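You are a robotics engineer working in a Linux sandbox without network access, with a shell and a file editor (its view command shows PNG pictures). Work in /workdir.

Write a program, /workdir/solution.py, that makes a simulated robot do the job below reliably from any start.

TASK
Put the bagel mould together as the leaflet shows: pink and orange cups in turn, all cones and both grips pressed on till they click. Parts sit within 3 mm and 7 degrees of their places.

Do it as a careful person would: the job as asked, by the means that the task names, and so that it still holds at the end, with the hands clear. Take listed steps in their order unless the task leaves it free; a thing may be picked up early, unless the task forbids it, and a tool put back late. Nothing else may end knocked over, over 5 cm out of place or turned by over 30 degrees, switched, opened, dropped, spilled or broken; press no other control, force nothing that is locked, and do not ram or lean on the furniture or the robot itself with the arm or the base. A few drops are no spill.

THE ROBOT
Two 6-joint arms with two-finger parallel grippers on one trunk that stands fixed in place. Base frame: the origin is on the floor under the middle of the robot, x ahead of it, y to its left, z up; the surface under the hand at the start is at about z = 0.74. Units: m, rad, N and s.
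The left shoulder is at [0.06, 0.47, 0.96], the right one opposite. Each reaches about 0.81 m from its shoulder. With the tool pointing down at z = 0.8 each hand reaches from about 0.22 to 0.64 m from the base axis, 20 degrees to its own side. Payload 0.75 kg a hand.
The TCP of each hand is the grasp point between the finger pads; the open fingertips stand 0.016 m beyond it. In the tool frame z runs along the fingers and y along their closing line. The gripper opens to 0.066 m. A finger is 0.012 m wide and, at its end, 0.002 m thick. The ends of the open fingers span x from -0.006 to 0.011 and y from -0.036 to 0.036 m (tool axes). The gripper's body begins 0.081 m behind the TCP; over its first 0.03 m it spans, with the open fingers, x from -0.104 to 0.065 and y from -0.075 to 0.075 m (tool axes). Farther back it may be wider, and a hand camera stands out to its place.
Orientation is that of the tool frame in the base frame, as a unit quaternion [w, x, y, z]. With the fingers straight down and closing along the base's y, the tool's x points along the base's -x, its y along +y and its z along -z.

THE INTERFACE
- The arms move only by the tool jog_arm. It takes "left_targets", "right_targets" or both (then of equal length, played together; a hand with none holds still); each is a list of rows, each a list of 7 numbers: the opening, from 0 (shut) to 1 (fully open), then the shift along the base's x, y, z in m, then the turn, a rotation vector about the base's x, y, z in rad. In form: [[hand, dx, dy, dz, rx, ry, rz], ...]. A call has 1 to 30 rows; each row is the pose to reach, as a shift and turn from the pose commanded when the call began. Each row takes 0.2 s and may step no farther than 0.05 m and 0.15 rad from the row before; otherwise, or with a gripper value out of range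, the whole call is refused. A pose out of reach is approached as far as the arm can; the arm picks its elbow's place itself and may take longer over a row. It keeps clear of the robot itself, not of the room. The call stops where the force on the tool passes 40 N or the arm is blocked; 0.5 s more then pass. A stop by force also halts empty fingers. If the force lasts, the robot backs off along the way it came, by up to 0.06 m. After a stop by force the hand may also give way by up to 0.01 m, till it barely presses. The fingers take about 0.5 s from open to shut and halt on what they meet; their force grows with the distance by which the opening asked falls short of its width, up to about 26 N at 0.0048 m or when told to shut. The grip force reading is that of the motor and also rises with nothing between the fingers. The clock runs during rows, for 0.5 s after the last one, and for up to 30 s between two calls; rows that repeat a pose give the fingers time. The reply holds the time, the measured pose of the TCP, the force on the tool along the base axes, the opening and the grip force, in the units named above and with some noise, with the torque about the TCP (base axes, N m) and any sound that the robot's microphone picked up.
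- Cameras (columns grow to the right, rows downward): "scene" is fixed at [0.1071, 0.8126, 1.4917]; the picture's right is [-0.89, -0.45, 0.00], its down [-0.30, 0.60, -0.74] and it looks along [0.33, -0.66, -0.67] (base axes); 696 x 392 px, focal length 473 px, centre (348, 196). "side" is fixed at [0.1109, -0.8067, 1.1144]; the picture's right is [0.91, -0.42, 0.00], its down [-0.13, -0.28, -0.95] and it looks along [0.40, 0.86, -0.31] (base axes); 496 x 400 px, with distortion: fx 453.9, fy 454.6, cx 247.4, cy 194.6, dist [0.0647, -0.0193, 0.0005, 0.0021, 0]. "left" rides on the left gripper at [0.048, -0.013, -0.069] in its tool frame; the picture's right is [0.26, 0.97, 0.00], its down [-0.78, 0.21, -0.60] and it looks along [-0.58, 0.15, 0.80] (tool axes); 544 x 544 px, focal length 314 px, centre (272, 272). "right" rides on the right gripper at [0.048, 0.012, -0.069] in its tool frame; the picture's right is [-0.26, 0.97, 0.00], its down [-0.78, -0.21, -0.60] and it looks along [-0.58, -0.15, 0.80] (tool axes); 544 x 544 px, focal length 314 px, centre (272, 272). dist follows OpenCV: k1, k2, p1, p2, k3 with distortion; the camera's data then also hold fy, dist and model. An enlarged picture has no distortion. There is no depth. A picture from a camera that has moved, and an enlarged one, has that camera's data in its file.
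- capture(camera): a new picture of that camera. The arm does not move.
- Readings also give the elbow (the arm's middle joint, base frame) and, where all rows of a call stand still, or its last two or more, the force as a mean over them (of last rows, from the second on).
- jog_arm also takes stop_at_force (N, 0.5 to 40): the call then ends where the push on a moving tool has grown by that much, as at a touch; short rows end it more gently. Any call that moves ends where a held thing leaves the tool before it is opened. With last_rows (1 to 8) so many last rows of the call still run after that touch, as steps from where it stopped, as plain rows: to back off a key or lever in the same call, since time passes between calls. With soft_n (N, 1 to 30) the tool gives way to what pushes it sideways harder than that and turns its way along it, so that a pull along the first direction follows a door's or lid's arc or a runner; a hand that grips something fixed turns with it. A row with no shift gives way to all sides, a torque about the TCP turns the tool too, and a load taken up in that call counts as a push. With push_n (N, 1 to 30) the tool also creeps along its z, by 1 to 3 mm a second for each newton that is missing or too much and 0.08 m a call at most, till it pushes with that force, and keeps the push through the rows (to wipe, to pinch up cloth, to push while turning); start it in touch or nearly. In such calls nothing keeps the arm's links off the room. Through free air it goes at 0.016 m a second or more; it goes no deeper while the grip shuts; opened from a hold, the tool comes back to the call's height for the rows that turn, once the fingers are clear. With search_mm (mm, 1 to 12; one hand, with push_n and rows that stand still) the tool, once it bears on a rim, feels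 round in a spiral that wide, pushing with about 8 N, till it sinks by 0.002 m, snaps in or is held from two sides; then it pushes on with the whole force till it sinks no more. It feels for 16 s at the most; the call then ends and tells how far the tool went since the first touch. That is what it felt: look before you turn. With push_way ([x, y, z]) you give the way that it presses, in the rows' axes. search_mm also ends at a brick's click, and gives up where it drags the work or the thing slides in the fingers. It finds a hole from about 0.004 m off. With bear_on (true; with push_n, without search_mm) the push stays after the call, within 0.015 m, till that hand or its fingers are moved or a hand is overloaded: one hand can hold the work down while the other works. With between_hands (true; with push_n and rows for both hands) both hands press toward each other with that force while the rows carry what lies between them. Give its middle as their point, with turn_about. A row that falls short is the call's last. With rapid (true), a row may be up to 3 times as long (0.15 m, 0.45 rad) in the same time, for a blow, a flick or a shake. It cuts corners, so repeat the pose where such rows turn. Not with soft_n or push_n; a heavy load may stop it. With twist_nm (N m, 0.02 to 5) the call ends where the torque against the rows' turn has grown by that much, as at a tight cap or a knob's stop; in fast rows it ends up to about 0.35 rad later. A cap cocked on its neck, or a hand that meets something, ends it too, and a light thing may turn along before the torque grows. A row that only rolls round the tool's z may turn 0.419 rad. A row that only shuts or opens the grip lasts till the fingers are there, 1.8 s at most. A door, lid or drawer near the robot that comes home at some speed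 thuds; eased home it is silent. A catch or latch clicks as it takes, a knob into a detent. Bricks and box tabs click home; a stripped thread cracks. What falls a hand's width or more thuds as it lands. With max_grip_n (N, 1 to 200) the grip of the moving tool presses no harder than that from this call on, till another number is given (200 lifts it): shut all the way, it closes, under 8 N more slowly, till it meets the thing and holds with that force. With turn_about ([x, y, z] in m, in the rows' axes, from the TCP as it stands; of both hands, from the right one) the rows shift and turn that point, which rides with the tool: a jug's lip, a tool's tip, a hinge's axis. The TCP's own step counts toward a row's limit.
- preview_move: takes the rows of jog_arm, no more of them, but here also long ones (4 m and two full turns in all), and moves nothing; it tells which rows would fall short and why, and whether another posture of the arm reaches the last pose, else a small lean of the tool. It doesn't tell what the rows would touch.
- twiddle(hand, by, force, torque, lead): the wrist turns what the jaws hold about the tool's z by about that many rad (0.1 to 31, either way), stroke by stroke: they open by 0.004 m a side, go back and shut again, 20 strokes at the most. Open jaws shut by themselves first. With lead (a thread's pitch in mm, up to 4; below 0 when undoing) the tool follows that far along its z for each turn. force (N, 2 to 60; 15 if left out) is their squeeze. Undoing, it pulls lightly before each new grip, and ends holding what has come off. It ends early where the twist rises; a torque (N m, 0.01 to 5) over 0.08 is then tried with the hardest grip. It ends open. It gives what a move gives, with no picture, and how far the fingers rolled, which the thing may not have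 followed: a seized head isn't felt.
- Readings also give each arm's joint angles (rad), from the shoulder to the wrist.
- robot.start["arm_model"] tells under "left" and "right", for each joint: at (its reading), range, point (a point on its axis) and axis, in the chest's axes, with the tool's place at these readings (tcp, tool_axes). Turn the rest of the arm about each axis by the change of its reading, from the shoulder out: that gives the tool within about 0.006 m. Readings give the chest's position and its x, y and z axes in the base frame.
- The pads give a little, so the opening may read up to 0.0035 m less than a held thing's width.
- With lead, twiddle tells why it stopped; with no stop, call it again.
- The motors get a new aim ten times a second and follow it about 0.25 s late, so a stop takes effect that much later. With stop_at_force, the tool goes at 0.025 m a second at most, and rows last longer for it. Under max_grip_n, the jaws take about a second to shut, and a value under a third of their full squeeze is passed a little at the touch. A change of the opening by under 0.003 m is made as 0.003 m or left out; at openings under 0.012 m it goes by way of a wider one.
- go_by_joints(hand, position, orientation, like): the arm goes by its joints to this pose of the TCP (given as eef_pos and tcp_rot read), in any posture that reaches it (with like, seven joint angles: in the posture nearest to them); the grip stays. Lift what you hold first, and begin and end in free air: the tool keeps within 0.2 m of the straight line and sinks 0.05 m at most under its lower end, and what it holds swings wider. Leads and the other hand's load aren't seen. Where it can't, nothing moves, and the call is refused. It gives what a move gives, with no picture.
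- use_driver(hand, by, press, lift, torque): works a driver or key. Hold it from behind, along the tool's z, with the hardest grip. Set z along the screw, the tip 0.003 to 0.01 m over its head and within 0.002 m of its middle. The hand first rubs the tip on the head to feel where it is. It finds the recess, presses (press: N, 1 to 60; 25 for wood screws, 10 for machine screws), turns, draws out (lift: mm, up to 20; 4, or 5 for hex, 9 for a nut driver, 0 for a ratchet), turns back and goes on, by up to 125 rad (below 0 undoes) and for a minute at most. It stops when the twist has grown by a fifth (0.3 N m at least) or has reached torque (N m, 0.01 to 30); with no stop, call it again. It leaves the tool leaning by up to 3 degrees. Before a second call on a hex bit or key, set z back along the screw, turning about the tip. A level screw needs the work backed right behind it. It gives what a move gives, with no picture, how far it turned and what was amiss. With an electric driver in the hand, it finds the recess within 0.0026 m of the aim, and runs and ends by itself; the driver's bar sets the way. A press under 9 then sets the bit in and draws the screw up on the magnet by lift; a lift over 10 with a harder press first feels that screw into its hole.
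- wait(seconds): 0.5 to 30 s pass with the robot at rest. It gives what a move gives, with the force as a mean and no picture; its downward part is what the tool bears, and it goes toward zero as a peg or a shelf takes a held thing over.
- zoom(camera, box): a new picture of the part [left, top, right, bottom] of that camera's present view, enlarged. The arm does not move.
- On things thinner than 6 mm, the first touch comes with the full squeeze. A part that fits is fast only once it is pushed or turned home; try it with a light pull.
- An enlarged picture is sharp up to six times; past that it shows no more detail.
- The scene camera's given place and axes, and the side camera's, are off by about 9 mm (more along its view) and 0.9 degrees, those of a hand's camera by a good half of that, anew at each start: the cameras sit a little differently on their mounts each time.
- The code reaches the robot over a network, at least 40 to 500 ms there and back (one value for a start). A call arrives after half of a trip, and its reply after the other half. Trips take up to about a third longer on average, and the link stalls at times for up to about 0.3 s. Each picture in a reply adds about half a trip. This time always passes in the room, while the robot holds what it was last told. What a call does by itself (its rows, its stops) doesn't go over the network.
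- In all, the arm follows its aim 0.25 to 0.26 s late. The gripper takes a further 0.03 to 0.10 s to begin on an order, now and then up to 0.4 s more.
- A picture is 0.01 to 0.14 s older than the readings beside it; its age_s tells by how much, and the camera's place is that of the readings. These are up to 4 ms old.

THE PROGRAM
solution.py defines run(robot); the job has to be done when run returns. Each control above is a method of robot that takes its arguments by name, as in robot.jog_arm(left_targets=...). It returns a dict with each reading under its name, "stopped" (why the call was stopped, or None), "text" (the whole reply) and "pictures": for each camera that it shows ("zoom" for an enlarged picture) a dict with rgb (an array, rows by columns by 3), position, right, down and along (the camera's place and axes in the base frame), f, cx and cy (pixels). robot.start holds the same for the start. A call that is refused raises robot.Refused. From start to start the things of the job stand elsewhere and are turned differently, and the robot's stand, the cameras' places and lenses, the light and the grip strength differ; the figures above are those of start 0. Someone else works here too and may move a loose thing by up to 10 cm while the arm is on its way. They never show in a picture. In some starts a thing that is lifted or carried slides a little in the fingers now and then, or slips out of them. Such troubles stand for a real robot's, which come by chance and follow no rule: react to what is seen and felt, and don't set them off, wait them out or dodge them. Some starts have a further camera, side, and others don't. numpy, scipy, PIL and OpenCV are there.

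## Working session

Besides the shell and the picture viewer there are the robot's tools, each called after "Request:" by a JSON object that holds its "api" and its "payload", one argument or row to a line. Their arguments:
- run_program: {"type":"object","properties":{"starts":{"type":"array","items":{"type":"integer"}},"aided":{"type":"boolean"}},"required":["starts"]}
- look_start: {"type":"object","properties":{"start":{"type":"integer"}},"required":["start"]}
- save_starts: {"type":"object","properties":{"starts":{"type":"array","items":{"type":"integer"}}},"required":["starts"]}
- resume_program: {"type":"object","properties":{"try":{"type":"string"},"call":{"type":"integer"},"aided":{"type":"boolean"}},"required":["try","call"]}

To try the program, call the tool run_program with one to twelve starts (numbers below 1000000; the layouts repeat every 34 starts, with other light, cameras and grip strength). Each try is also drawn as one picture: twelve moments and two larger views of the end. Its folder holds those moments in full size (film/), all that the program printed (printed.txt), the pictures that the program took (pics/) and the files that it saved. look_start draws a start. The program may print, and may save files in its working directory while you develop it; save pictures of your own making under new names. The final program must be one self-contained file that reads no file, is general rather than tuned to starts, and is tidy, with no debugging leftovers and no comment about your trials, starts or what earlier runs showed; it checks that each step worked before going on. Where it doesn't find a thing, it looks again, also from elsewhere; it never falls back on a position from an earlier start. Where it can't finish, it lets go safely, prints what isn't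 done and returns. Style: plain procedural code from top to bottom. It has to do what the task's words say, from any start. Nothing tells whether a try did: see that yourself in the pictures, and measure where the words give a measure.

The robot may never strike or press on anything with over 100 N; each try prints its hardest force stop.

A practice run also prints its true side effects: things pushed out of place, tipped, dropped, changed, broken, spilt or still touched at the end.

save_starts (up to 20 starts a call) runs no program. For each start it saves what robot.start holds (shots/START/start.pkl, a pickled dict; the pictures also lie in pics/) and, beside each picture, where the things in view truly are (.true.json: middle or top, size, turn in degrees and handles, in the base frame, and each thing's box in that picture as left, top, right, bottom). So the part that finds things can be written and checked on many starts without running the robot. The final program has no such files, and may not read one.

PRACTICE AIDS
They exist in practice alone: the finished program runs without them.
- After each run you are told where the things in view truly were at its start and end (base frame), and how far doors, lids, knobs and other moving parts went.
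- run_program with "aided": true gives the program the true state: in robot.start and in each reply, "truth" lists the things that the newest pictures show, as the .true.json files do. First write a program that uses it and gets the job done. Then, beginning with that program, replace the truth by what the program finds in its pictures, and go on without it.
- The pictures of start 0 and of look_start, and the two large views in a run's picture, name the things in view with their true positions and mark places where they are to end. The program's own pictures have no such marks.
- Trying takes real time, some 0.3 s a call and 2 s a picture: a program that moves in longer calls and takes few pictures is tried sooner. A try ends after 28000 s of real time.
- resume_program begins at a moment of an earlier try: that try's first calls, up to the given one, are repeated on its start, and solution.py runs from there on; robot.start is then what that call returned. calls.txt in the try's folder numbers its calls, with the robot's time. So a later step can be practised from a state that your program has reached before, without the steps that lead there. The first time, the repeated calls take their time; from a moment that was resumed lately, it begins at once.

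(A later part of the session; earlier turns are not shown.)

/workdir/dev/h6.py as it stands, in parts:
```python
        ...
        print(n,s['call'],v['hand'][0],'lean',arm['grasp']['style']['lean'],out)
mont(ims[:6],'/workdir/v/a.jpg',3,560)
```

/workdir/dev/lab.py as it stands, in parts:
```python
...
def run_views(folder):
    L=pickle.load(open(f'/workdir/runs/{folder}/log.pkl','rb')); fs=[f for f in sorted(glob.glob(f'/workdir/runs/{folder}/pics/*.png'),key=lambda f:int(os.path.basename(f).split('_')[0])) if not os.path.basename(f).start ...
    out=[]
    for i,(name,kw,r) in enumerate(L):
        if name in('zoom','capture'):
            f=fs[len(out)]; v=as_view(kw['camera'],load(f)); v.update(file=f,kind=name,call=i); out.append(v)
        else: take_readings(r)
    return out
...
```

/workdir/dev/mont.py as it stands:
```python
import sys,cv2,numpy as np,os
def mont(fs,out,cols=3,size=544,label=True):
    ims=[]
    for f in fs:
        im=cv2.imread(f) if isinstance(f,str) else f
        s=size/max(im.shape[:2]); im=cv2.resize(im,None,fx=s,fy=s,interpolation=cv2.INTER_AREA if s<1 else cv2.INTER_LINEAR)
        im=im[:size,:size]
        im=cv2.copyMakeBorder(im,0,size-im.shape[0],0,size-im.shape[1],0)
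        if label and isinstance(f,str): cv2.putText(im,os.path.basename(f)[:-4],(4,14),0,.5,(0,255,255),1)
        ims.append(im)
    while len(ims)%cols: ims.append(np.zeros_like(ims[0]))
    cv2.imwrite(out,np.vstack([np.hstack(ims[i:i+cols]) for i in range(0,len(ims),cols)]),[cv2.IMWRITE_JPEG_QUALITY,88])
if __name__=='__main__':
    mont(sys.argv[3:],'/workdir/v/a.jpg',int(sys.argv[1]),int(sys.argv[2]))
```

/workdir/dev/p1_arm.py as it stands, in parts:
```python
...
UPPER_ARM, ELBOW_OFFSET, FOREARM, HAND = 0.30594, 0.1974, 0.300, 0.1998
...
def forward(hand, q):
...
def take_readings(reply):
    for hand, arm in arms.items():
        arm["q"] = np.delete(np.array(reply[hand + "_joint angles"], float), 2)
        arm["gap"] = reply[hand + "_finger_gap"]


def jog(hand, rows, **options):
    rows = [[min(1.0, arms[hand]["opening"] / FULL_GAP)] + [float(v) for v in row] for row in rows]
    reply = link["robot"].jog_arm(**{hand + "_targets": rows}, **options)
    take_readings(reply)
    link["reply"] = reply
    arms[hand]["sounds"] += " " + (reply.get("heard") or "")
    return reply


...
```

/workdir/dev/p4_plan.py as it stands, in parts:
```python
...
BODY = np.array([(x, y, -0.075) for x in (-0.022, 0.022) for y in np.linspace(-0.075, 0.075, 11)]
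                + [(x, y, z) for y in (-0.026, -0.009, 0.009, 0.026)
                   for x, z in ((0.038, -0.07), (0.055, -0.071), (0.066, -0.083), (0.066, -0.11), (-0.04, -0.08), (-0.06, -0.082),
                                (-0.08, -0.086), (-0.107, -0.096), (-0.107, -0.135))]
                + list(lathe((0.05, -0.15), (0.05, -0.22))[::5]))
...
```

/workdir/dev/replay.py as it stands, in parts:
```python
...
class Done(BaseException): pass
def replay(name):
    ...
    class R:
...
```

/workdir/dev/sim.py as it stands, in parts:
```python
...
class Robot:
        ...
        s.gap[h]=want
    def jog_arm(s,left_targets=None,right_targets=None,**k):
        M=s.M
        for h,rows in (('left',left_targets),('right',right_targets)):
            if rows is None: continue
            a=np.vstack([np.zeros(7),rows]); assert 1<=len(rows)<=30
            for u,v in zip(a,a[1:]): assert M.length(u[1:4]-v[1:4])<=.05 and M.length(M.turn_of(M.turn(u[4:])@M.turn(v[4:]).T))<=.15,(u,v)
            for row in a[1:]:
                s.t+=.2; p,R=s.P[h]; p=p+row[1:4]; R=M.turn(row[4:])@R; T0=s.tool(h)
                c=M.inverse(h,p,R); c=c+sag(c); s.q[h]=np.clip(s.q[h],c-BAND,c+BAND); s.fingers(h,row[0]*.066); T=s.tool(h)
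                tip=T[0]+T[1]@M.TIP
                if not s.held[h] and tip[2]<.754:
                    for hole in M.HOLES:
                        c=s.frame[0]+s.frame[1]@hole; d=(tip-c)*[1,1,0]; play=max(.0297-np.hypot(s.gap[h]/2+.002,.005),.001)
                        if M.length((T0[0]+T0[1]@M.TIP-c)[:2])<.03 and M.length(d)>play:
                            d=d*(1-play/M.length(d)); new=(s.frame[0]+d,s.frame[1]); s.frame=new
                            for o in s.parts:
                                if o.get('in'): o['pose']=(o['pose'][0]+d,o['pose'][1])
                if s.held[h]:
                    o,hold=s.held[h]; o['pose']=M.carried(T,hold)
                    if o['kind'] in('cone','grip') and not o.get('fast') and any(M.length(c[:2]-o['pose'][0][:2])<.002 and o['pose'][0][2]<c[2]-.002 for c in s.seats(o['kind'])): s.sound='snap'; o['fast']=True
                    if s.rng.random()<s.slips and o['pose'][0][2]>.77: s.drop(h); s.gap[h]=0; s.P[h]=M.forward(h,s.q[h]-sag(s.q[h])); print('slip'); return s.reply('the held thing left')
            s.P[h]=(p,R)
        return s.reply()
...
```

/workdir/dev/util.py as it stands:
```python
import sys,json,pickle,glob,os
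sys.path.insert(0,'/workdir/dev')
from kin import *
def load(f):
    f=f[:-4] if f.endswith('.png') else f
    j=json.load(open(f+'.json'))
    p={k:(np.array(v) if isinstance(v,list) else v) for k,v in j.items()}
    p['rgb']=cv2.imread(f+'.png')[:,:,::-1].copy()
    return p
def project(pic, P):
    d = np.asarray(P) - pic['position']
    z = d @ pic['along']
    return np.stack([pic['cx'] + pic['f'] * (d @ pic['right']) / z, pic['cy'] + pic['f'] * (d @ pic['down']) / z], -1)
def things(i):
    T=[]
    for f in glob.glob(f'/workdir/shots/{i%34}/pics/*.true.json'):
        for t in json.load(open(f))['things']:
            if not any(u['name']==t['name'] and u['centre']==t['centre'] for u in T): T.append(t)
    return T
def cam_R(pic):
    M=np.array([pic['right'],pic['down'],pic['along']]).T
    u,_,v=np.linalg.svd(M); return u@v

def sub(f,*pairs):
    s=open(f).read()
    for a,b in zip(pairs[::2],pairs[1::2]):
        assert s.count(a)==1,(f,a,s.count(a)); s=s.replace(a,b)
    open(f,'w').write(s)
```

```bash
cd /workdir/dev; cat > h8.py <<'E'
exec(open('lab.py').read())
import re
seen=set(); ok=[]
for d in sorted(glob.glob('/workdir/runs/0[01][0789]_*')):
    for i,(n,kw,r) in enumerate(pickle.load(open(d+'/log.pkl','rb'))):
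        if n!='jog_arm': continue
        h='left' if 'left_targets' in kw else 'right'; q=np.delete(r[h+'_joint angles'],2); p,R=forward(h,q); w=p-HAND*R[:,2]; br=p+R@[-.107,0,-.11]; cam=p+R@[.066,0,-.1]
        m=[l for l in r['text'].split('\n') if 'body' in l]
        if m:
            key=tuple(np.round(q,1))
            if key in seen: continue
            seen.add(key); print(d[-9:],i+1,h[0],len(kw[h+'_targets']),np.round(q,2),'tcp',np.round(p*1e3),'wrist',np.round(w*1e3),'brk',np.round(br*1e3),'cam',np.round(cam*1e3),m[0].split(': ',1)[1].replace("the arm would meet the robot's body",'')[:60])
        elif p[2]<.9 and min(p[0],w[0],br[0])<.235: ok.append((d[-9:],i+1,h[0],np.round(p*1e3),np.round(w*1e3),np.round(br*1e3),np.round(cam*1e3)))
seen=set()
for o in ok:
    k=tuple(np.round(o[4]/25))
    if k not in seen and min(o[3][0],o[4][0],o[5][0])<215: seen.add(k); print('ok',*o)
E
python3 h8.py
```

```text
07_start6 34 r 9 [ 1.29  0.47  1.94 -0.78  0.67 -1.16] tcp [261. -81. 801.] wrist [167. -94. 976.] brk [115. -78. 848.] cam [272. -94. 919.] row 8 (row 8: ; short by 0.007 m and 0.0 rad)
09_start6 49 r 4 [ 1.3   1.    0.91 -0.58  0.59 -2.17] tcp [302. 181. 825.] wrist [211.  77. 969.] brk [190.  77. 830.] cam [294. 159. 942.] row 2 (row 2: ; short by 0.014 m and 0.0 rad)
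0_start12 190 r 5 [ 1.46  0.77  1.43 -1.02  1.05  2.03] tcp [267.  32. 827.] wrist [117.  21. 958.] brk [255.  26. 980.] cam [148.  27. 843.] row 1 (row 1: ; short by 0.011 m and 0.0 rad)
0_start18 78 l 5 [ 1.25  0.81  1.31 -0.72  0.85 -1.47] tcp [334. -36. 800.] wrist [224. -17. 966.] brk [184. -27. 832.] cam [334. -26. 920.] row 3 (row 3: ; short by 0.018 m and 0.0 rad)
0_start30 180 r 16 [ 1.12  0.3   2.25 -1.15  0.77 -0.73] tcp [ 326. -216.  829.] wrist [ 198. -189.  980.] brk [ 180. -169.  843.] cam [ 308. -223.  948.] row 11 (row 11: ; short by 0.008 m and 0.052 rad)
0_start30 188 r 7 [ 1.19  0.26  2.28 -1.19  0.74 -0.87] tcp [ 303. -196.  834.] wrist [ 172. -188.  985.] brk [ 151. -183.  847.] cam [ 287. -197.  953.] row 4 (row 4: ; short by 0.015 m and 0.07 rad)
0_start30 204 r 5 [ 1.25  0.26  2.3  -1.2   0.72 -0.97] tcp [ 284. -183.  834.] wrist [ 154. -185.  985.] brk [ 132. -192.  848.] cam [ 269. -179.  953.] row 3 (row 3: ; short by 0.03 m and 0.035 rad)
10_start6 92 l 5 [ 1.21  0.79  1.38 -0.5   0.69 -2.02] tcp [316. -38. 779.] wrist [237.  -1. 958.] brk [185.  23. 831.] cam [330. -44. 898.] row 4 (row 4: ; short by 0.005 m and 0.0 rad)
ok 07_start3 34 r [ 338. -116.  786.] [245. -93. 961.] [196. -79. 831.] [ 347. -119.  905.]
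ok 07_start3 43 r [311.  76. 794.] [262.  48. 985.] [196.   8. 869.] [341.  94. 908.]
ok 7_start30 48 r [303.  61. 799.] [250.  29. 989.] [191. -15. 871.] [328.  81. 915.]
ok 09_start6 47 r [303. 181. 827.] [211.  78. 971.] [190.  77. 833.] [295. 158. 944.]
ok 09_start6 54 r [302. 180. 862.] [ 211.   78. 1008.] [189.  76. 870.] [295. 159. 980.]
ok 09_start6 83 r [312.  55. 800.] [271.  10. 990.] [211. -35. 872.] [340.  73. 915.]
ok 09_start6 84 r [312.  54. 797.] [272.   9. 987.] [212. -36. 870.] [340.  72. 912.]
ok 09_start6 91 r [321.  -9. 828.] [ 276.  -49. 1019.] [210. -87. 902.] [351.   5. 943.]
ok 09_start6 93 r [319.  -9. 781.] [276. -49. 972.] [210. -87. 855.] [350.   6. 896.]
ok 09_start6 107 r [317.  -9. 797.] [270. -43. 988.] [198. -71. 871.] [351.   1. 912.]
ok 0_start12 188 r [266.  32. 827.] [117.  21. 959.] [255.  25. 980.] [148.  27. 843.]
ok 0_start12 193 r [267.  29. 870.] [ 117.   21. 1001.] [ 255.   24. 1023.] [148.  25. 886.]
ok 0_start18 55 l [338. -39. 819.] [ 295.  -29. 1014.] [210. -38. 903.] [381. -31. 930.]
ok 0_start18 57 l [338. -41. 778.] [295. -30. 972.] [210. -39. 862.] [381. -33. 889.]
ok 0_start18 60 l [339. -37. 817.] [ 295.  -28. 1012.] [210. -38. 901.] [381. -29. 929.]
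ok 0_start18 76 l [335. -37. 829.] [224. -16. 994.] [185. -27. 860.] [334. -26. 949.]
ok 0_start18 79 l [334. -36. 800.] [224. -17. 965.] [184. -27. 832.] [334. -25. 919.]
ok 0_start18 315 l [337. -16. 824.] [ 292.  -10. 1018.] [208. -25. 907.] [378.  -6. 936.]
ok 0_start18 319 l [324. -19. 782.] [279. -13. 976.] [196. -30. 865.] [365.  -8. 894.]
ok 0_start18 322 l [324. -19. 761.] [280. -12. 956.] [196. -29. 845.] [366.  -7. 873.]
ok 0_start27 70 r [325.  50. 817.] [ 283.   43. 1012.] [197.  49. 902.] [368.  45. 928.]
ok 0_start27 121 r [ 337. -257.  793.] [ 214. -184.  933.] [ 334. -256.  946.] [ 236. -197.  816.]
ok 0_start27 123 r [ 336. -259.  771.] [ 210. -186.  908.] [ 331. -255.  924.] [ 234. -200.  792.]
ok 0_start27 128 r [ 339. -256.  801.] [ 212. -184.  937.] [ 332. -254.  954.] [ 237. -197.  821.]
ok 0_start27 138 l [295. -46. 822.] [ 248.  -53. 1016.] [171. -85. 904.] [332. -28. 934.]
ok 0_start27 140 l [299. -44. 797.] [253. -51. 992.] [176. -82. 880.] [337. -26. 910.]
ok 0_start27 141 l [298. -44. 781.] [253. -50. 975.] [175. -82. 863.] [336. -25. 893.]
ok 0_start27 317 r [299.  -3. 804.] [263. -34. 998.] [187. -69. 886.] [337.  12. 916.]
ok 0_start27 319 r [298.  -1. 762.] [262. -31. 956.] [186. -67. 844.] [336.  14. 875.]
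ok 0_start27 322 r [298.  -1. 807.] [ 261.  -33. 1000.] [186. -67. 888.] [336.  14. 919.]
ok 0_start27 328 l [292.  -7. 781.] [251. -26. 975.] [184. -77. 864.] [325.  19. 893.]
ok 0_start30 187 r [ 326. -215.  876.] [ 197. -190. 1026.] [ 180. -168.  889.] [ 307. -223.  994.]
ok 0_start30 195 r [ 303. -196.  883.] [ 171. -188. 1032.] [ 151. -182.  894.] [ 286. -198. 1001.]
ok 0_start30 203 r [ 288. -190.  879.] [ 157. -191. 1029.] [ 135. -194.  892.] [ 272. -188.  997.]
ok 0_start30 227 r [ 282. -184.  881.] [ 151. -187. 1032.] [ 129. -196.  895.] [ 266. -179. 1000.]
ok 10_start6 90 l [316. -36. 822.] [ 235.    1. 1002.] [184.  24. 874.] [329. -42. 941.]
ok 10_start6 93 l [317. -40. 779.] [237.  -1. 959.] [186.  22. 831.] [331. -45. 898.]
ok 10_start6 94 l [317. -40. 780.] [238.  -1. 959.] [186.  22. 831.] [331. -45. 898.]
ok 10_start6 95 l [316. -41. 823.] [ 238.   -1. 1002.] [186.  21. 874.] [331. -46. 941.]
ok 10_start6 179 r [348. -83. 823.] [207. -59. 963.] [340. -99. 976.] [235. -52. 847.]
ok 10_start6 181 r [347. -88. 776.] [207. -60. 915.] [ 340. -101.  928.] [234. -56. 798.]
ok 10_start6 184 r [348. -85. 818.] [206. -59. 956.] [339. -99. 970.] [234. -55. 839.]
```

View /workdir/start0/pics/000_side.png

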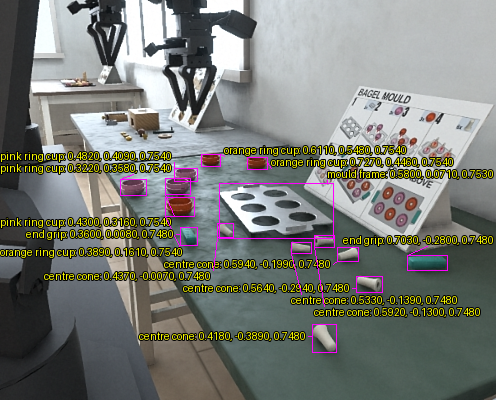

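```bash
cd /workdir/dev; cat > h9.py <<'E'
exec(open('lab.py').read())
B=[];O=[]
for d in sorted(glob.glob('/workdir/runs/0[01][0789]_*')):
    for i,(n,kw,r) in enumerate(pickle.load(open(d+'/log.pkl','rb'))):
        if n!='jog_arm': continue
        h='left' if 'left_targets' in kw else 'right'; q=np.delete(r[h+'_joint angles'],2); p,R=forward(h,q); P=BODY@R.T+p
        (B if 'body' in r['text'] else O).append(P)
for x0 in (.17,.18,.19,.2,.21,.22):
    f=lambda P:np.where(P[:,0]<x0,P[:,2],2).min()
    print(x0,'blocked',np.round(np.percentile([f(P) for P in B],[0,25,50,75,90,100])*1e3),'ok',np.round(np.sort([f(P) for P in O])[:14]*1e3))
E
python3 h9.py; python3 - <<'E'
import sys; sys.path.insert(0,'/workdir/dev')
from util import things
import numpy as np
for i in range(34):
    T=things(i); P=[t for t in T if t['name'] in('centre cone','end grip','pink ring cup','orange ring cup')]
    f=[t for t in T if t['name']=='mould frame'][0]
    far=[(t['name'].split()[-1],t['centre'][:2],t['yaw']) for t in P if min(np.hypot(t['centre'][0]-.06,abs(t['centre'][1])-.47),9)>.665]
    print(i,f['centre'][:2],f['yaw'],'minx %.3f'%min(t['centre'][0] for t in P),len(P),far)
E
```

```text
0.17 blocked [831. 835. 835. 836. 857. 859.] ok [829. 830. 831. 831. 849. 849. 853. 853. 854. 855. 855. 867. 867. 867.]
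0.18 blocked [822. 835. 835. 836. 855. 859.] ok [826. 829. 829. 829. 830. 830. 831. 831. 831. 831. 846. 848. 848. 849.]
0.19 blocked [818. 834. 835. 835. 836. 851.] ok [818. 818. 826. 829. 829. 829. 829. 830. 830. 830. 831. 831. 840. 841.]
0.2 blocked [818. 833. 835. 835. 836. 837.] ok [818. 818. 818. 818. 819. 822. 822. 822. 822. 823. 823. 823. 824. 824.]
0.21 blocked [818. 833. 835. 835. 836. 837.] ok [791. 791. 791. 792. 792. 793. 793. 793. 793. 802. 808. 808. 810. 811.]
0.22 blocked [817. 833. 835. 835. 836. 837.] ok [781. 781. 791. 791. 791. 792. 792. 793. 793. 793. 793. 798. 799. 799.]
0 [0.58, 0.071] -98.0 minx 0.322 14 [('cup', [0.727, 0.446], 180.0), ('grip', [0.703, -0.28], 70.0)]
1 [0.481, -0.013] -87.0 minx 0.281 14 []
2 [0.545, 0.062] 91.0 minx 0.299 14 [('grip', [0.685, -0.172], -103.0)]
3 [0.481, 0.082] 178.0 minx 0.282 14 []
4 [0.415, 0.055] 98.0 minx 0.286 14 []
5 [0.515, -0.036] 101.0 minx 0.300 14 []
6 [0.495, -0.069] -90.0 minx 0.297 14 []
7 [0.529, 0.092] -91.0 minx 0.301 14 [('cone', [0.68, -0.185], 44.0)]
8 [0.518, 0.038] -87.0 minx 0.286 14 []
9 [0.56, 0.015] 94.0 minx 0.306 14 []
10 [0.585, -0.05] -92.0 minx 0.341 14 []
11 [0.558, -0.106] -84.0 minx 0.330 14 []
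12 [0.476, 0.068] 93.0 minx 0.306 14 []
13 [0.502, -0.003] 100.0 minx 0.292 14 [('cone', [0.696, -0.2], -21.0)]
14 [0.603, 0.147] 97.0 minx 0.301 14 [('cone', [0.672, -0.19], 75.0)]
15 [0.483, 0.129] 93.0 minx 0.311 14 []
16 [0.504, 0.065] 93.0 minx 0.276 14 [('cup', [0.727, 0.39], 89.0)]
17 [0.506, -0.078] -90.0 minx 0.286 14 []
18 [0.501, -0.012] 118.0 minx 0.328 14 [('cup', [0.705, 0.26], -4.0), ('cone', [0.705, -0.16], -139.0)]
19 [0.495, -0.07] -90.0 minx 0.284 14 []
20 [0.463, -0.067] 89.0 minx 0.263 14 []
21 [0.54, 0.01] -88.0 minx 0.343 14 [('cone', [0.702, -0.18], -134.0)]
22 [0.531, 0.011] 83.0 minx 0.285 14 []
23 [0.555, 0.045] 90.0 minx 0.318 14 []
24 [0.507, -0.018] -86.0 minx 0.312 14 [('cone', [0.643, -0.059], -72.0)]
25 [0.513, -0.122] -88.0 minx 0.328 14 []
26 [0.53, -0.116] 94.0 minx 0.317 14 [('cone', [0.683, -0.217], -24.0)]
27 [0.521, -0.057] -92.0 minx 0.272 14 []
28 [0.514, -0.017] -179.0 minx 0.338 14 [('cone', [0.647, -0.147], 91.0)]
29 [0.571, 0.061] -88.0 minx 0.284 14 []
30 [0.461, 0.005] 156.0 minx 0.299 14 [('cup', [0.707, 0.288], -38.0), ('grip', [0.737, -0.317], -88.0)]
31 [0.501, -0.043] 76.0 minx 0.358 14 [('cone', [0.691, -0.135], 131.0)]
32 [0.411, 0.033] -178.0 minx 0.317 14 []
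33 [0.495, 0.03] -90.0 minx 0.282 14 [('cone', [0.634, 0.053], 108.0)]
```

```bash
cd /workdir/runs; for s in 6 27 18 30; do echo == $s; awk '/PLAN cone/{g=1} /PLAN grip/{g=2} g==1' 010_start$s/notes.txt | grep -E " in 0| press|PLAN cone.*[0-9]\]$" | grep -v " 0.0\]$" | sed -E 's/^[0-9]+\/[0-9]+s //; s/\[([^ ]+ [^ ]+ [^ ]+) [^]]*\] \[/[\1] [/; s/False//' | tr '\n' '|' | sed 's/|PLAN/\nPLAN/g'; echo; done; echo GRIPS; for s in 12 6 27 18 30; do awk '/PLAN grip/{g=2} g==2' 010_start$s/notes.txt | grep -E " in 0| press|PLAN" | grep -v " 0.0\]$" | sed -E 's/^[0-9]+\/[0-9]+s //; s/\[([^ ]+ [^ ]+ [^ ]+) [^]]*\] \[[^ ]+ [^ ]+ /[\1] [/; s/False//' | tr '\n' '|' | sed 's/|PLAN/\nPLAN/g'; echo; done
```

```text
== 6
PLAN cone right [340.4 39.8] 0.25 13.50 0.13 to [446.3 13.2]|in 0.01 [-0.1 0.4 -10.1] [-5.3 -7.1 1.1] |in 0.00 [-0.5 -0.2 -3.9] [1.3 1.3 1.7] |in 0.00 [-0.5 -0.2 -3.9] [-4.8 -6.3 3.0] |press [-0.3 -0.8 -3.4] [-0.1 1.1 9.3] |press [-0.1 -0.7 -2.3] [3.5 5.0 17.1] True
PLAN cone right [355.2 -102.6] 0.25 13.50 0.10 to [445.3 -69.6]|in 0.01 [-1.8 -1.7 -12.0] [-0.2 -1.0 7.1] |in 0.01 [-0.4 -0.6 -10.2] [-1.1 -2.8 7.9] |in 0.00 [-0.0 -0.6 -4.1] [-1.6 -2.5 12.0] |in 0.00 [-0.5 -0.4 -3.1] [0.2 -3.1 15.9] True|
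== 27
PLAN cone left [303.8 -40.4] 0.25 13.50 0.16 to [480.1 27.0]|in 0.01 [-1.5 1.1 -9.9] [2.6 -2.9 5.3] |in 0.00 [-2.5 1.3 -8.7] [-1.0 2.6 7.5] |in 0.01 [0.6 -0.9 -7.2] [0.9 -2.3 0.3] |in 0.00 [-0.0 0.4 -4.1] [-5.6 6.4 0.2] |in 0.00 [-0.8 0.7 -0.7] [1.0 -2.7 4.6] |press [-1.0 0.5 -0.8] [-0.3 -0.9 9.3] |press [-0.5 0.4 -0.6] [0.4 -0.1 12.3] |press [-0.8 0.5 -0.8] [-1.2 0.7 14.4] |press [-0.2 -0.3 1.1] [5.0 -6.5 20.3] True
PLAN cone right [519.7 -277.6] 0.25 13.50 0.09 to [476.7 -55.4]|in 0.01 [-2.0 -1.6 -12.4] [1.2 0.5 1.9] |in 0.01 [-0.7 0.9 -8.1] [-1.6 -0.6 1.4] |in 0.00 [-0.1 0.9 -4.8] [-3.1 -2.4 1.9] |in 0.00 [-0.7 0.1 -4.0] [-4.3 -5.4 7.1] |press [-1.0 -0.7 -3.6] [-3.6 -3.7 10.4] |press [-0.9 -0.4 -3.0] [-0.3 0.0 15.7] |press [-0.6 -0.2 -1.9] [-3.1 -2.9 16.7] True
PLAN cone right [542.4 -321.0] 0.25 13.50 0.09 to [474.9 -139.4]|in 0.01 [-0.4 -1.7 -9.4] [1.0 1.5 3.8] |in 0.00 [-1.7 -0.9 -8.1] [-0.1 -0.3 10.7] |in 0.01 [0.8 0.1 -7.1] [-1.9 -1.1 1.5] |in 0.00 [0.3 0.6 -2.0] [0.4 0.4 1.3] |in 0.00 [-1.9 -0.1 -1.6] [0.5 -0.3 0.5] |press [-1.4 0.7 -0.6] [1.3 1.2 7.1] |press [-1.3 0.9 0.4] [1.3 1.6 11.9] |press [-1.3 0.5 0.2] [2.5 1.4 14.3] |press [-0.1 0.9 1.9] [5.2 4.2 18.1] True|
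== 18
PLAN cone right [364.9 -81.8] 0.25 13.50 0.08 to [459.8 -33.2]|in 0.01 [-0.2 -0.4 -9.5] [1.2 1.6 3.1] |in 0.00 [0.1 -0.4 -3.7] [0.7 -0.1 2.5] |in 0.00 [0.1 -0.4 -3.7] [-4.7 -4.9 5.6] |press [-0.6 -0.8 -3.3] [-0.7 -0.7 9.9] |press [-0.8 -0.6 -3.4] [-0.3 -0.9 12.6] |press [-1.0 -0.1 -2.3] [-0.1 -0.2 16.4] True
PLAN cone left [342.9 100.9] 0.25 13.50 0.09 to [420.4 40.6]|in 0.01 [-1.9 0.6 -10.5] [6.0 -6.3 -1.0] |in 0.00 [0.6 -0.9 -4.3] [1.4 -1.8 1.8] |in 0.00 [-0.2 0.2 -3.0] [-7.7 7.5 5.0] |press [0.2 0.3 -2.5] [-5.0 3.5 7.4] |press [-0.4 0.5 -2.7] [-1.7 2.1 15.2] |press [-0.2 0.2 -1.8] [-1.8 0.9 16.2] True|
== 30
PLAN cone left [300.9 116.7] 0.25 13.50 0.13 to [478.8 42.6]|in 0.01 [0.0 -0.4 -9.4] [-2.8 2.0 1.9] |in 0.00 [-0.2 0.7 -3.0] [-0.3 1.2 3.8] |in 0.00 [-1.5 1.2 -2.6] [1.2 -0.2 9.2] |press [-2.2 1.5 -3.1] [2.6 -1.9 16.1] |press [-1.6 0.9 -1.8] [0.3 -0.1 13.6] True|
GRIPS
PLAN grip right [333.4 -354.7] 0.25 20.00 1.12 to [483.0 -79.1]|in 0.01 [-0.1 -0.8 -11.4] [0.8] |in 0.00 [-1.4 -1.5 -7.8] [4.8] |in 0.01 [-0.6 0.6 -8.7] [0.3] |in 0.00 [-1.7 -0.6 -5.0] [3.4] |in 0.00 [-1.7 -1.0 -2.3] [2.8] |press [-1.5 -2.0 -2.0] [13.5] |press [-0.8 -1.3 -0.3] [13.6] True
PLAN grip left [323.5 47.5] 0.25 20.00 1.09 to [470.5 215.1]|in 0.01 [-1.3 -0.6 -10.1] [1.3] |in 0.00 [-0.2 -0.3 -2.4] [1.3] |in 0.00 [-0.5 0.4 -2.8] [7.5] |press [-0.0 0.1 -1.7] [11.9] |press [-0.0 0.1 -1.7] [15.6] |press [0.1 -0.4 -0.7] [19.4] True|
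PLAN grip right [342.2 -173.3] 0.25 20.00 1.08 to [487.0 -217.3]|in 0.01 [-1.9 -1.1 -10.8] [0.8] |in 0.00 [-2.1 -1.2 -9.6] [10.7] |in 0.01 [-1.7 -0.5 -9.9] [3.9] |in 0.00 [-1.7 -0.5 -9.9] [10.7] |in 0.01 [-2.3 -0.6 -10.2] [4.2] |in 0.00 [-2.7 -0.8 -8.4] [16.9] |in 0.01 [0.1 0.1 -9.4] [0.7] |in 0.00 [0.1 0.4 -2.9] [1.5] |in 0.00 [-0.3 0.2 -1.2] [4.4] |press [-0.0 0.3 -0.7] [10.2] |press [0.0 0.2 0.2] [16.8] True
PLAN grip left [320.2 62.0] 0.25 20.00 1.14 to [489.4 78.0]|in 0.01 [0.4 0.5 -7.0] [1.2] |in 0.00 [-0.4 0.9 -4.5] [1.7] |in 0.00 [-0.2 0.4 -2.3] [5.9] |press [-0.9 0.8 -2.5] [12.8] |press [-0.4 0.2 -1.6] [16.0] True|
PLAN grip right [451.7 -425.5] 0.25 20.00 1.07 to [513.3 -205.8]|in 0.01 [-0.9 -0.6 -9.5] [4.0] |in 0.00 [0.3 0.2 -4.9] [2.2] |in 0.00 [-1.1 -0.3 -2.4] [5.0] |press [-0.8 -0.0 -1.4] [11.0] |press [-1.5 -0.4 -1.4] [13.6] |press [-0.6 -0.2 -0.3] [17.4] True
PLAN grip left [300.1 2.4] 0.25 20.00 1.14 to [522.4 88.8]|in 0.01 [0.3 -0.6 -7.7] [-1.3] |in 0.00 [1.4 -0.1 -3.6] [2.2] |in 0.00 [-1.5 0.1 -2.5] [0.9] |press [-2.5 0.4 -0.9] [10.7] |press [-2.2 1.0 -1.3] [11.1] |press [-2.2 1.0 -1.3] [14.9] |press [-1.8 0.8 -0.1] [17.2] True|
PLAN grip right [436.0 -311.6] -0.30 20.00 1.39 to [565.5 -143.2]|in 0.01 [-0.6 0.1 -8.2] [3.1] |in 0.00 [-0.2 0.3 -2.4] [5.9] |in 0.00 [-1.2 -0.2 -2.3] [10.5] |press [-0.9 -0.4 -1.8] [13.8] |press [-0.9 -0.4 -1.8] [11.6] True
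PLAN grip left [342.5 -14.1] 0.25 20.00 1.12 to [428.9 116.9]
PLAN grip left [327.8 -17.8] 0.25 20.00 1.02 to [428.9 116.9]|
PLAN grip right [407.8 -295.6] 0.62 20.00 1.83 to [596.2 -56.6]|in 0.01 [-1.1 -1.6 -11.0] [4.7] |in 0.00 [0.2 0.1 -4.1] [2.3] |in 0.00 [0.2 -0.8 -3.4] [4.3] |press [-1.4 -0.3 -3.3] [11.1] |press [-2.0 -0.5 -3.5] [16.3] |press [-1.7 -0.0 -2.6] [19.3] True|
```

```bash
cd /workdir/dev; (python3 replay.py 010_start12 010_start6 010_start30 & python3 replay.py 010_start27 010_start18; wait) >/dev/null 2>&1; cat > h10.py <<'E'
exec(open('lab.py').read())
fs=[]
for n in (27,12):
    rp=replay('010_start%d'%n); S=rp['snaps']
    for i,s in enumerate(S):
        a=s['state'][0][s['view']['hand']]
        if s['by'][0]=='mount' and a['held'] is None and S[i-1]['state'][0][s['view']['hand']]['held']['kind']=='cone': fs+=[x['file'] for x in S[i-3:i+1]]
mont(fs[:12],'/workdir/v/a.jpg',4,420)
E
python3 h10.py
```

```text
(no output)
```

View /workdir/v/a.jpg

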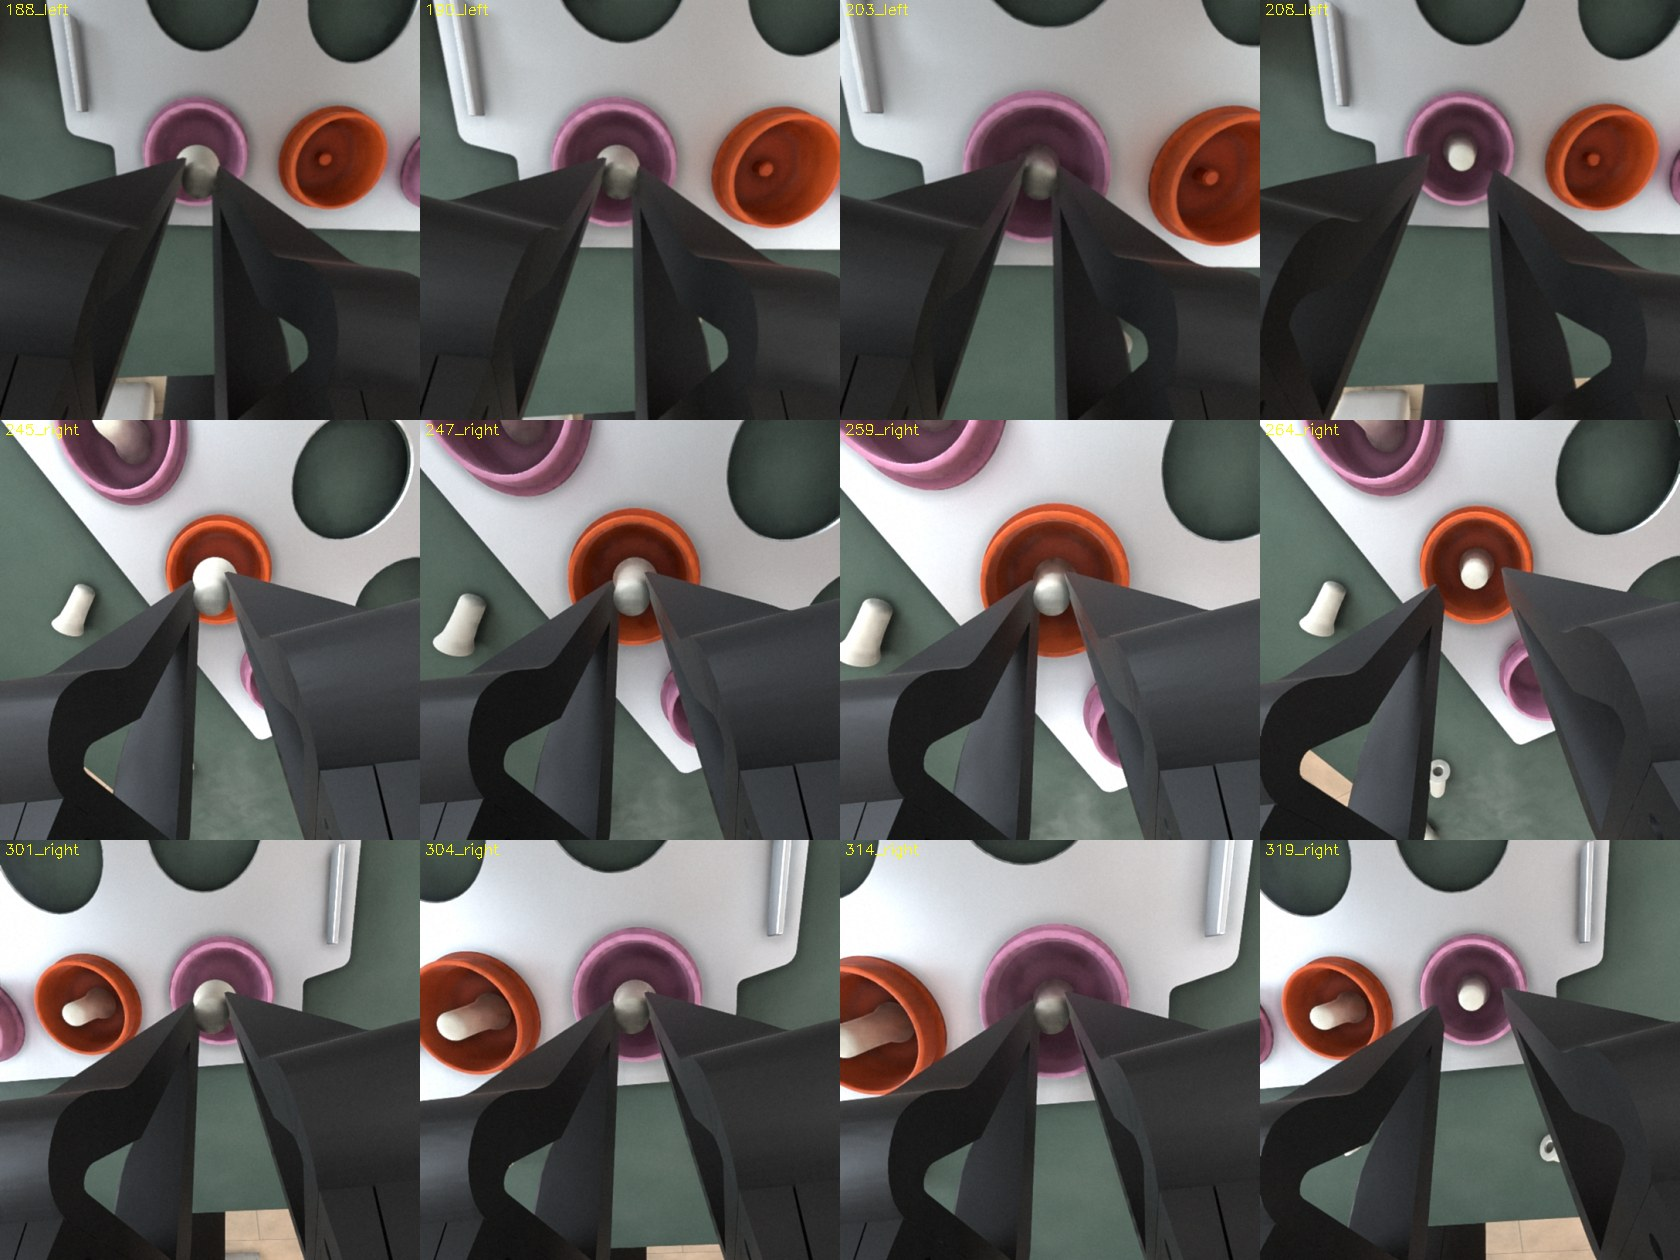

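```bash
cd /workdir/dev; wc -l p*.py; cat p1_arm.py
```

```text
  242 p1_arm.py
  363 p2_see.py
  158 p3_find.py
  330 p4_plan.py
  274 p5_job.py
 1367 total
"""Puts the bagel mould together as the leaflet shows: pink cups, orange cups, cones, grips.

Both arms are first calibrated with their own cameras against the fingers and the mould's frame.
Every part is then measured close up before it is taken, and again in the fingers before it is set.
"""
import cv2
import numpy as np
from scipy import ndimage
from scipy.spatial.transform import Rotation

TABLE = 0.74
UP = np.array([0.0, 0.0, 1.0])
SIDE = {"left": -1.0, "right": 1.0}
OTHER = {"left": "right", "right": "left"}

# The arm: link lengths, the joint ranges that are used, and each joint's dead band and stiffness.
UPPER_ARM, ELBOW_OFFSET, FOREARM, HAND = 0.30594, 0.1974, 0.300, 0.1998
JOINT_LOW = np.array([-1.2, -1.0, 0.60, -2.5, 0.25, -2.93])
JOINT_HIGH = np.array([1.9, 1.12, 2.70, 2.5, 2.0, 2.93])
DEAD_BAND = np.array([0.003, 0.020, 0.005, 0.002, 0.003, 0.002])
STIFFNESS = np.array([200.0, 290.0, 315.0, 60.0, 90.0, 30.0])

# The hand, in its tool frame: the middle of the fingertips and the camera's nominal mount.
FULL_GAP = 0.066
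TIP = np.array([0.0027, 0.0, 0.0168])
MOUNT_PLACE = {hand: np.array([0.0477, 0.0126 * s, -0.070]) for hand, s in SIDE.items()}
MOUNT_AXES = {hand: Rotation.from_matrix([[-0.256 * s, -0.7757, -0.5769],
                                          [0.9667, -0.2051 * s, -0.1532 * s],
                                          [0.0, -0.5969, 0.8023]]).as_matrix() for hand, s in SIDE.items()}

link = {}
arms = {}
world = {}


# ---------------------------------------------------------------- geometry

def length(v):
    return np.linalg.norm(v, axis=-1)


def wrap(angle):
    return (angle + np.pi) % (2 * np.pi) - np.pi


def turn(vector):
    return cv2.Rodrigues(np.array(vector, float))[0]


def turn_of(matrix):
    return Rotation.from_matrix(matrix).as_rotvec()


def about_z(angle):
    c, s = np.cos(angle), np.sin(angle)
    return np.array([[c, -s, 0.0], [s, c, 0.0], [0.0, 0.0, 1.0]])


def about_y(angle):
    c, s = np.cos(angle), np.sin(angle)
    return np.array([[c, 0.0, s], [0.0, 1.0, 0.0], [-s, 0.0, c]])


def bearing(v):
    return np.arctan2(v[1], v[0])


def tool_axes(heading, lean):
    """Closing line level, camera side toward heading; with lean > 0 the fingers point that way too."""
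    return about_z(heading + np.pi) @ about_y(np.pi + lean)


def solve(misses, start, guess, spread, softness, rounds=3):
    """Robust least squares; guess and spread are what is known beforehand."""
    x, spread = np.array(start, float), np.array(spread, float)
    for _ in range(rounds):
        miss = misses(x)
        slope = np.array([misses(x + step) - miss for step in np.diag(1e-4 * spread)]) / 1e-4
        weighted = slope / (1 + (miss / softness) ** 2)
        x -= spread * np.linalg.solve(weighted @ slope.T + np.eye(len(x)), weighted @ miss + (x - guess) / spread)
    return x


# ---------------------------------------------------------------- kinematics

def shoulder(hand):
    return np.array([0.06, -0.47 * SIDE[hand], 0.96])


def forward(hand, q):
    s = SIDE[hand]
    waist = about_z(s * q[0])
    fore = waist @ about_y(q[1] + q[2])
    axes = fore @ about_z(s * q[3]) @ about_y(q[4]) @ about_z(s * q[5])
    elbow = shoulder(hand) + UPPER_ARM * waist @ about_y(q[1] + ELBOW_OFFSET)[:, 2]
    return elbow + FOREARM * fore[:, 2] + HAND * axes[:, 2], axes


def inverse(hand, place, axes):
    """Joint angles with the elbow up and the wrist bent down, or None out of reach."""
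    s = SIDE[hand]
    wrist = place - HAND * axes[:, 2] - shoulder(hand)
    reach = np.sqrt(wrist @ wrist)
    if not 0.1 < reach < UPPER_ARM + FOREARM:
        return None
    bend = np.arccos((reach ** 2 - UPPER_ARM ** 2 - FOREARM ** 2) / (2 * UPPER_ARM * FOREARM))
    lift = np.arccos(wrist[2] / reach) - np.arctan2(FOREARM * np.sin(bend), UPPER_ARM + FOREARM * np.cos(bend))
    rest = (about_z(bearing(wrist)) @ about_y(lift + bend)).T @ axes
    return np.array([s * bearing(wrist), lift - ELBOW_OFFSET, bend + ELBOW_OFFSET, s * bearing(rest[:, 2]),
                     np.arccos(max(-1.0, min(1.0, rest[2, 2]))), s * np.arctan2(rest[2, 1], -rest[2, 0])])


def pose_miss(pose, goal):
    return np.r_[goal[0] - pose[0], turn_of(goal[1] @ pose[1].T)]


def jacobian(hand, q):
    pose = forward(hand, q)
    return np.array([pose_miss(pose, forward(hand, q + step)) for step in 1e-5 * np.eye(6)]).T / 1e-5


def tool_pose(hand, q=None):
    """Where the tool truly is at these readings, by the calibration."""
    arm = arms[hand]
    place, axes = forward(hand, (arm["q"] if q is None else q) + arm["offsets"])
    return place + arm["base"], axes


def joints_for(hand, place, axes, slack=0.0):
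    """The readings at which the tool truly has this pose, or None outside the joint ranges."""
    arm = arms[hand]
    q = inverse(hand, place - arm["base"], axes)
    if q is None:
        return None
    q = q - arm["offsets"]
    return q if (q > JOINT_LOW - slack).all() and (q < JOINT_HIGH + slack).all() else None


# ---------------------------------------------------------------- moving

def take_readings(reply):
    for hand, arm in arms.items():
        arm["q"] = np.delete(np.array(reply[hand + "_joint angles"], float), 2)
        arm["gap"] = reply[hand + "_finger_gap"]


def jog(hand, rows, **options):
    rows = [[min(1.0, arms[hand]["opening"] / FULL_GAP)] + [float(v) for v in row] for row in rows]
    reply = link["robot"].jog_arm(**{hand + "_targets": rows}, **options)
    take_readings(reply)
    link["reply"] = reply
    arms[hand]["sounds"] += " " + (reply.get("heard") or "")
    return reply


def set_gap(hand, gap, **options):
    arms[hand]["opening"] = float(gap)
    jog(hand, [np.zeros(6)], **options)


def commanded(hand, aim):
    """The pose to command so that the joints, sagging under the arm's weight, pull toward aim."""
    upper, fore = UPPER_ARM * np.sin(aim[1] + ELBOW_OFFSET), FOREARM * np.sin(aim[1] + aim[2])
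    return forward(hand, aim - np.array([0.0, 0.061 * upper + 0.036 * fore, 0.033 * fore, 0.0, 0.0, 0.0]))


def steps(hand, start, end, pace=1.0):
    """Aims on the straight line in joint space, each a row's length from the last."""
    poses = [commanded(hand, aim) for aim in np.linspace(start, end, 7)]
    moves = np.array([pose_miss(a, b) for a, b in zip(poses, poses[1:])])
    rows = 6 * max(length(moves[:, :3]).max() / 0.044, length(moves[:, 3:]).max() / 0.125)
    return list(np.linspace(start, end, int(rows / pace) + 2)[1:])


def play(hand, aims, **options):
    """Sends aims as rows. False if the arm was stopped."""
    arm = arms[hand]
    for batch in np.array_split(aims, len(aims) // 23 + 1):
        origin = commanded(hand, arm["aim"])
        if jog(hand, [pose_miss(origin, commanded(hand, aim)) for aim in batch], **options)["stopped"]:
            arm["aim"] = arm["q"]
            return False
        arm["aim"] = batch[-1]
    return True


def drive(hand, waypoints, pace=1.0):
    """Follows straight lines in joint space, leading each joint by its dead band. False if it was stopped."""
    arm = arms[hand]
    here, aims = arm["q"], [arm["aim"]]
    for goal in waypoints:
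        lead = np.clip((goal - here) / 0.003, -1, 1) * DEAD_BAND
        lead[1] = np.sign(goal[1] - here[1]) * DEAD_BAND[1] if abs(goal[1] - here[1]) > 3e-4 else 0.0
        if len(aims) == 1 and abs(here + lead - aims[0]).max() > 0.01:
            aims += steps(hand, aims[-1], here + lead)
        aims += steps(hand, aims[-1], goal + lead, pace)
        before, here = here, goal
    if abs(aims[-1] - aims[-2]).max() > 0.03:
        aims.insert(-1, 0.2 * aims[-2] + 0.8 * aims[-1])
    if not play(hand, aims[1:] + aims[-1:]):
        return False
    moved = (arm["q"] - before) * np.sign(lead) > 0.002
    arm["aim"] = arm["q"] + np.where(moved, lead, np.clip(arm["aim"] - arm["q"], -DEAD_BAND, DEAD_BAND))
    return True


def settle(hand, place, axes, within, point=TIP):
    """Corrects the last millimetres at a point of the tool, without lifting the stiff shoulder for little."""
    arm = arms[hand]
    weight = np.array([1.0, 1.0, 0.3, 0.03, 0.03, 0.03])

    def miss_at(q):
        pose = tool_pose(hand, q)
        return pose_miss((pose[0] + pose[1] @ point, pose[1]), (place + axes @ point, axes)) * weight

    for _ in range(4):
        miss = miss_at(arm["q"])
        note("settle", miss / weight * 1000)
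        if length(miss[:3]) < within and length(miss[3:]) < 0.001:
            break
        rows = np.array([miss - miss_at(arm["q"] + step) for step in 1e-5 * np.eye(6)]).T / 1e-5
        damping = np.array([0.02, 0.03, 0.05, 0.02, 0.02, 0.01])
        for _ in range(2):
            step = np.linalg.solve(rows.T @ rows + np.diag(damping ** 2), rows.T @ miss)
            damping[1] = 30.0 if -0.008 < step[1] < 0.001 else damping[1]
        if not drive(hand, [arm["q"] + 0.85 * step]):
            return False
    return length(miss_at(arm["q"])[:3]) < within + 0.002


def reach(hand, poses, pace=0.6):
    """Moves through nearby tool poses."""
    waypoints = [joints_for(hand, *pose, slack=0.12) for pose in poses]
    return not any(q is None for q in waypoints) and drive(hand, waypoints, pace)


def lean_on(hand, newtons):
    """Adds a push straight down, by asking each joint for its share of the torque."""
    arm = arms[hand]
    place, axes = tool_pose(hand)
    torques = jacobian(hand, arm["q"]).T @ np.r_[-newtons * UP, np.cross(axes @ TIP, -newtons * UP)]
    return play(hand, [arm["aim"] + share * torques / STIFFNESS for share in (0.5, 1.0, 1.0)])
```

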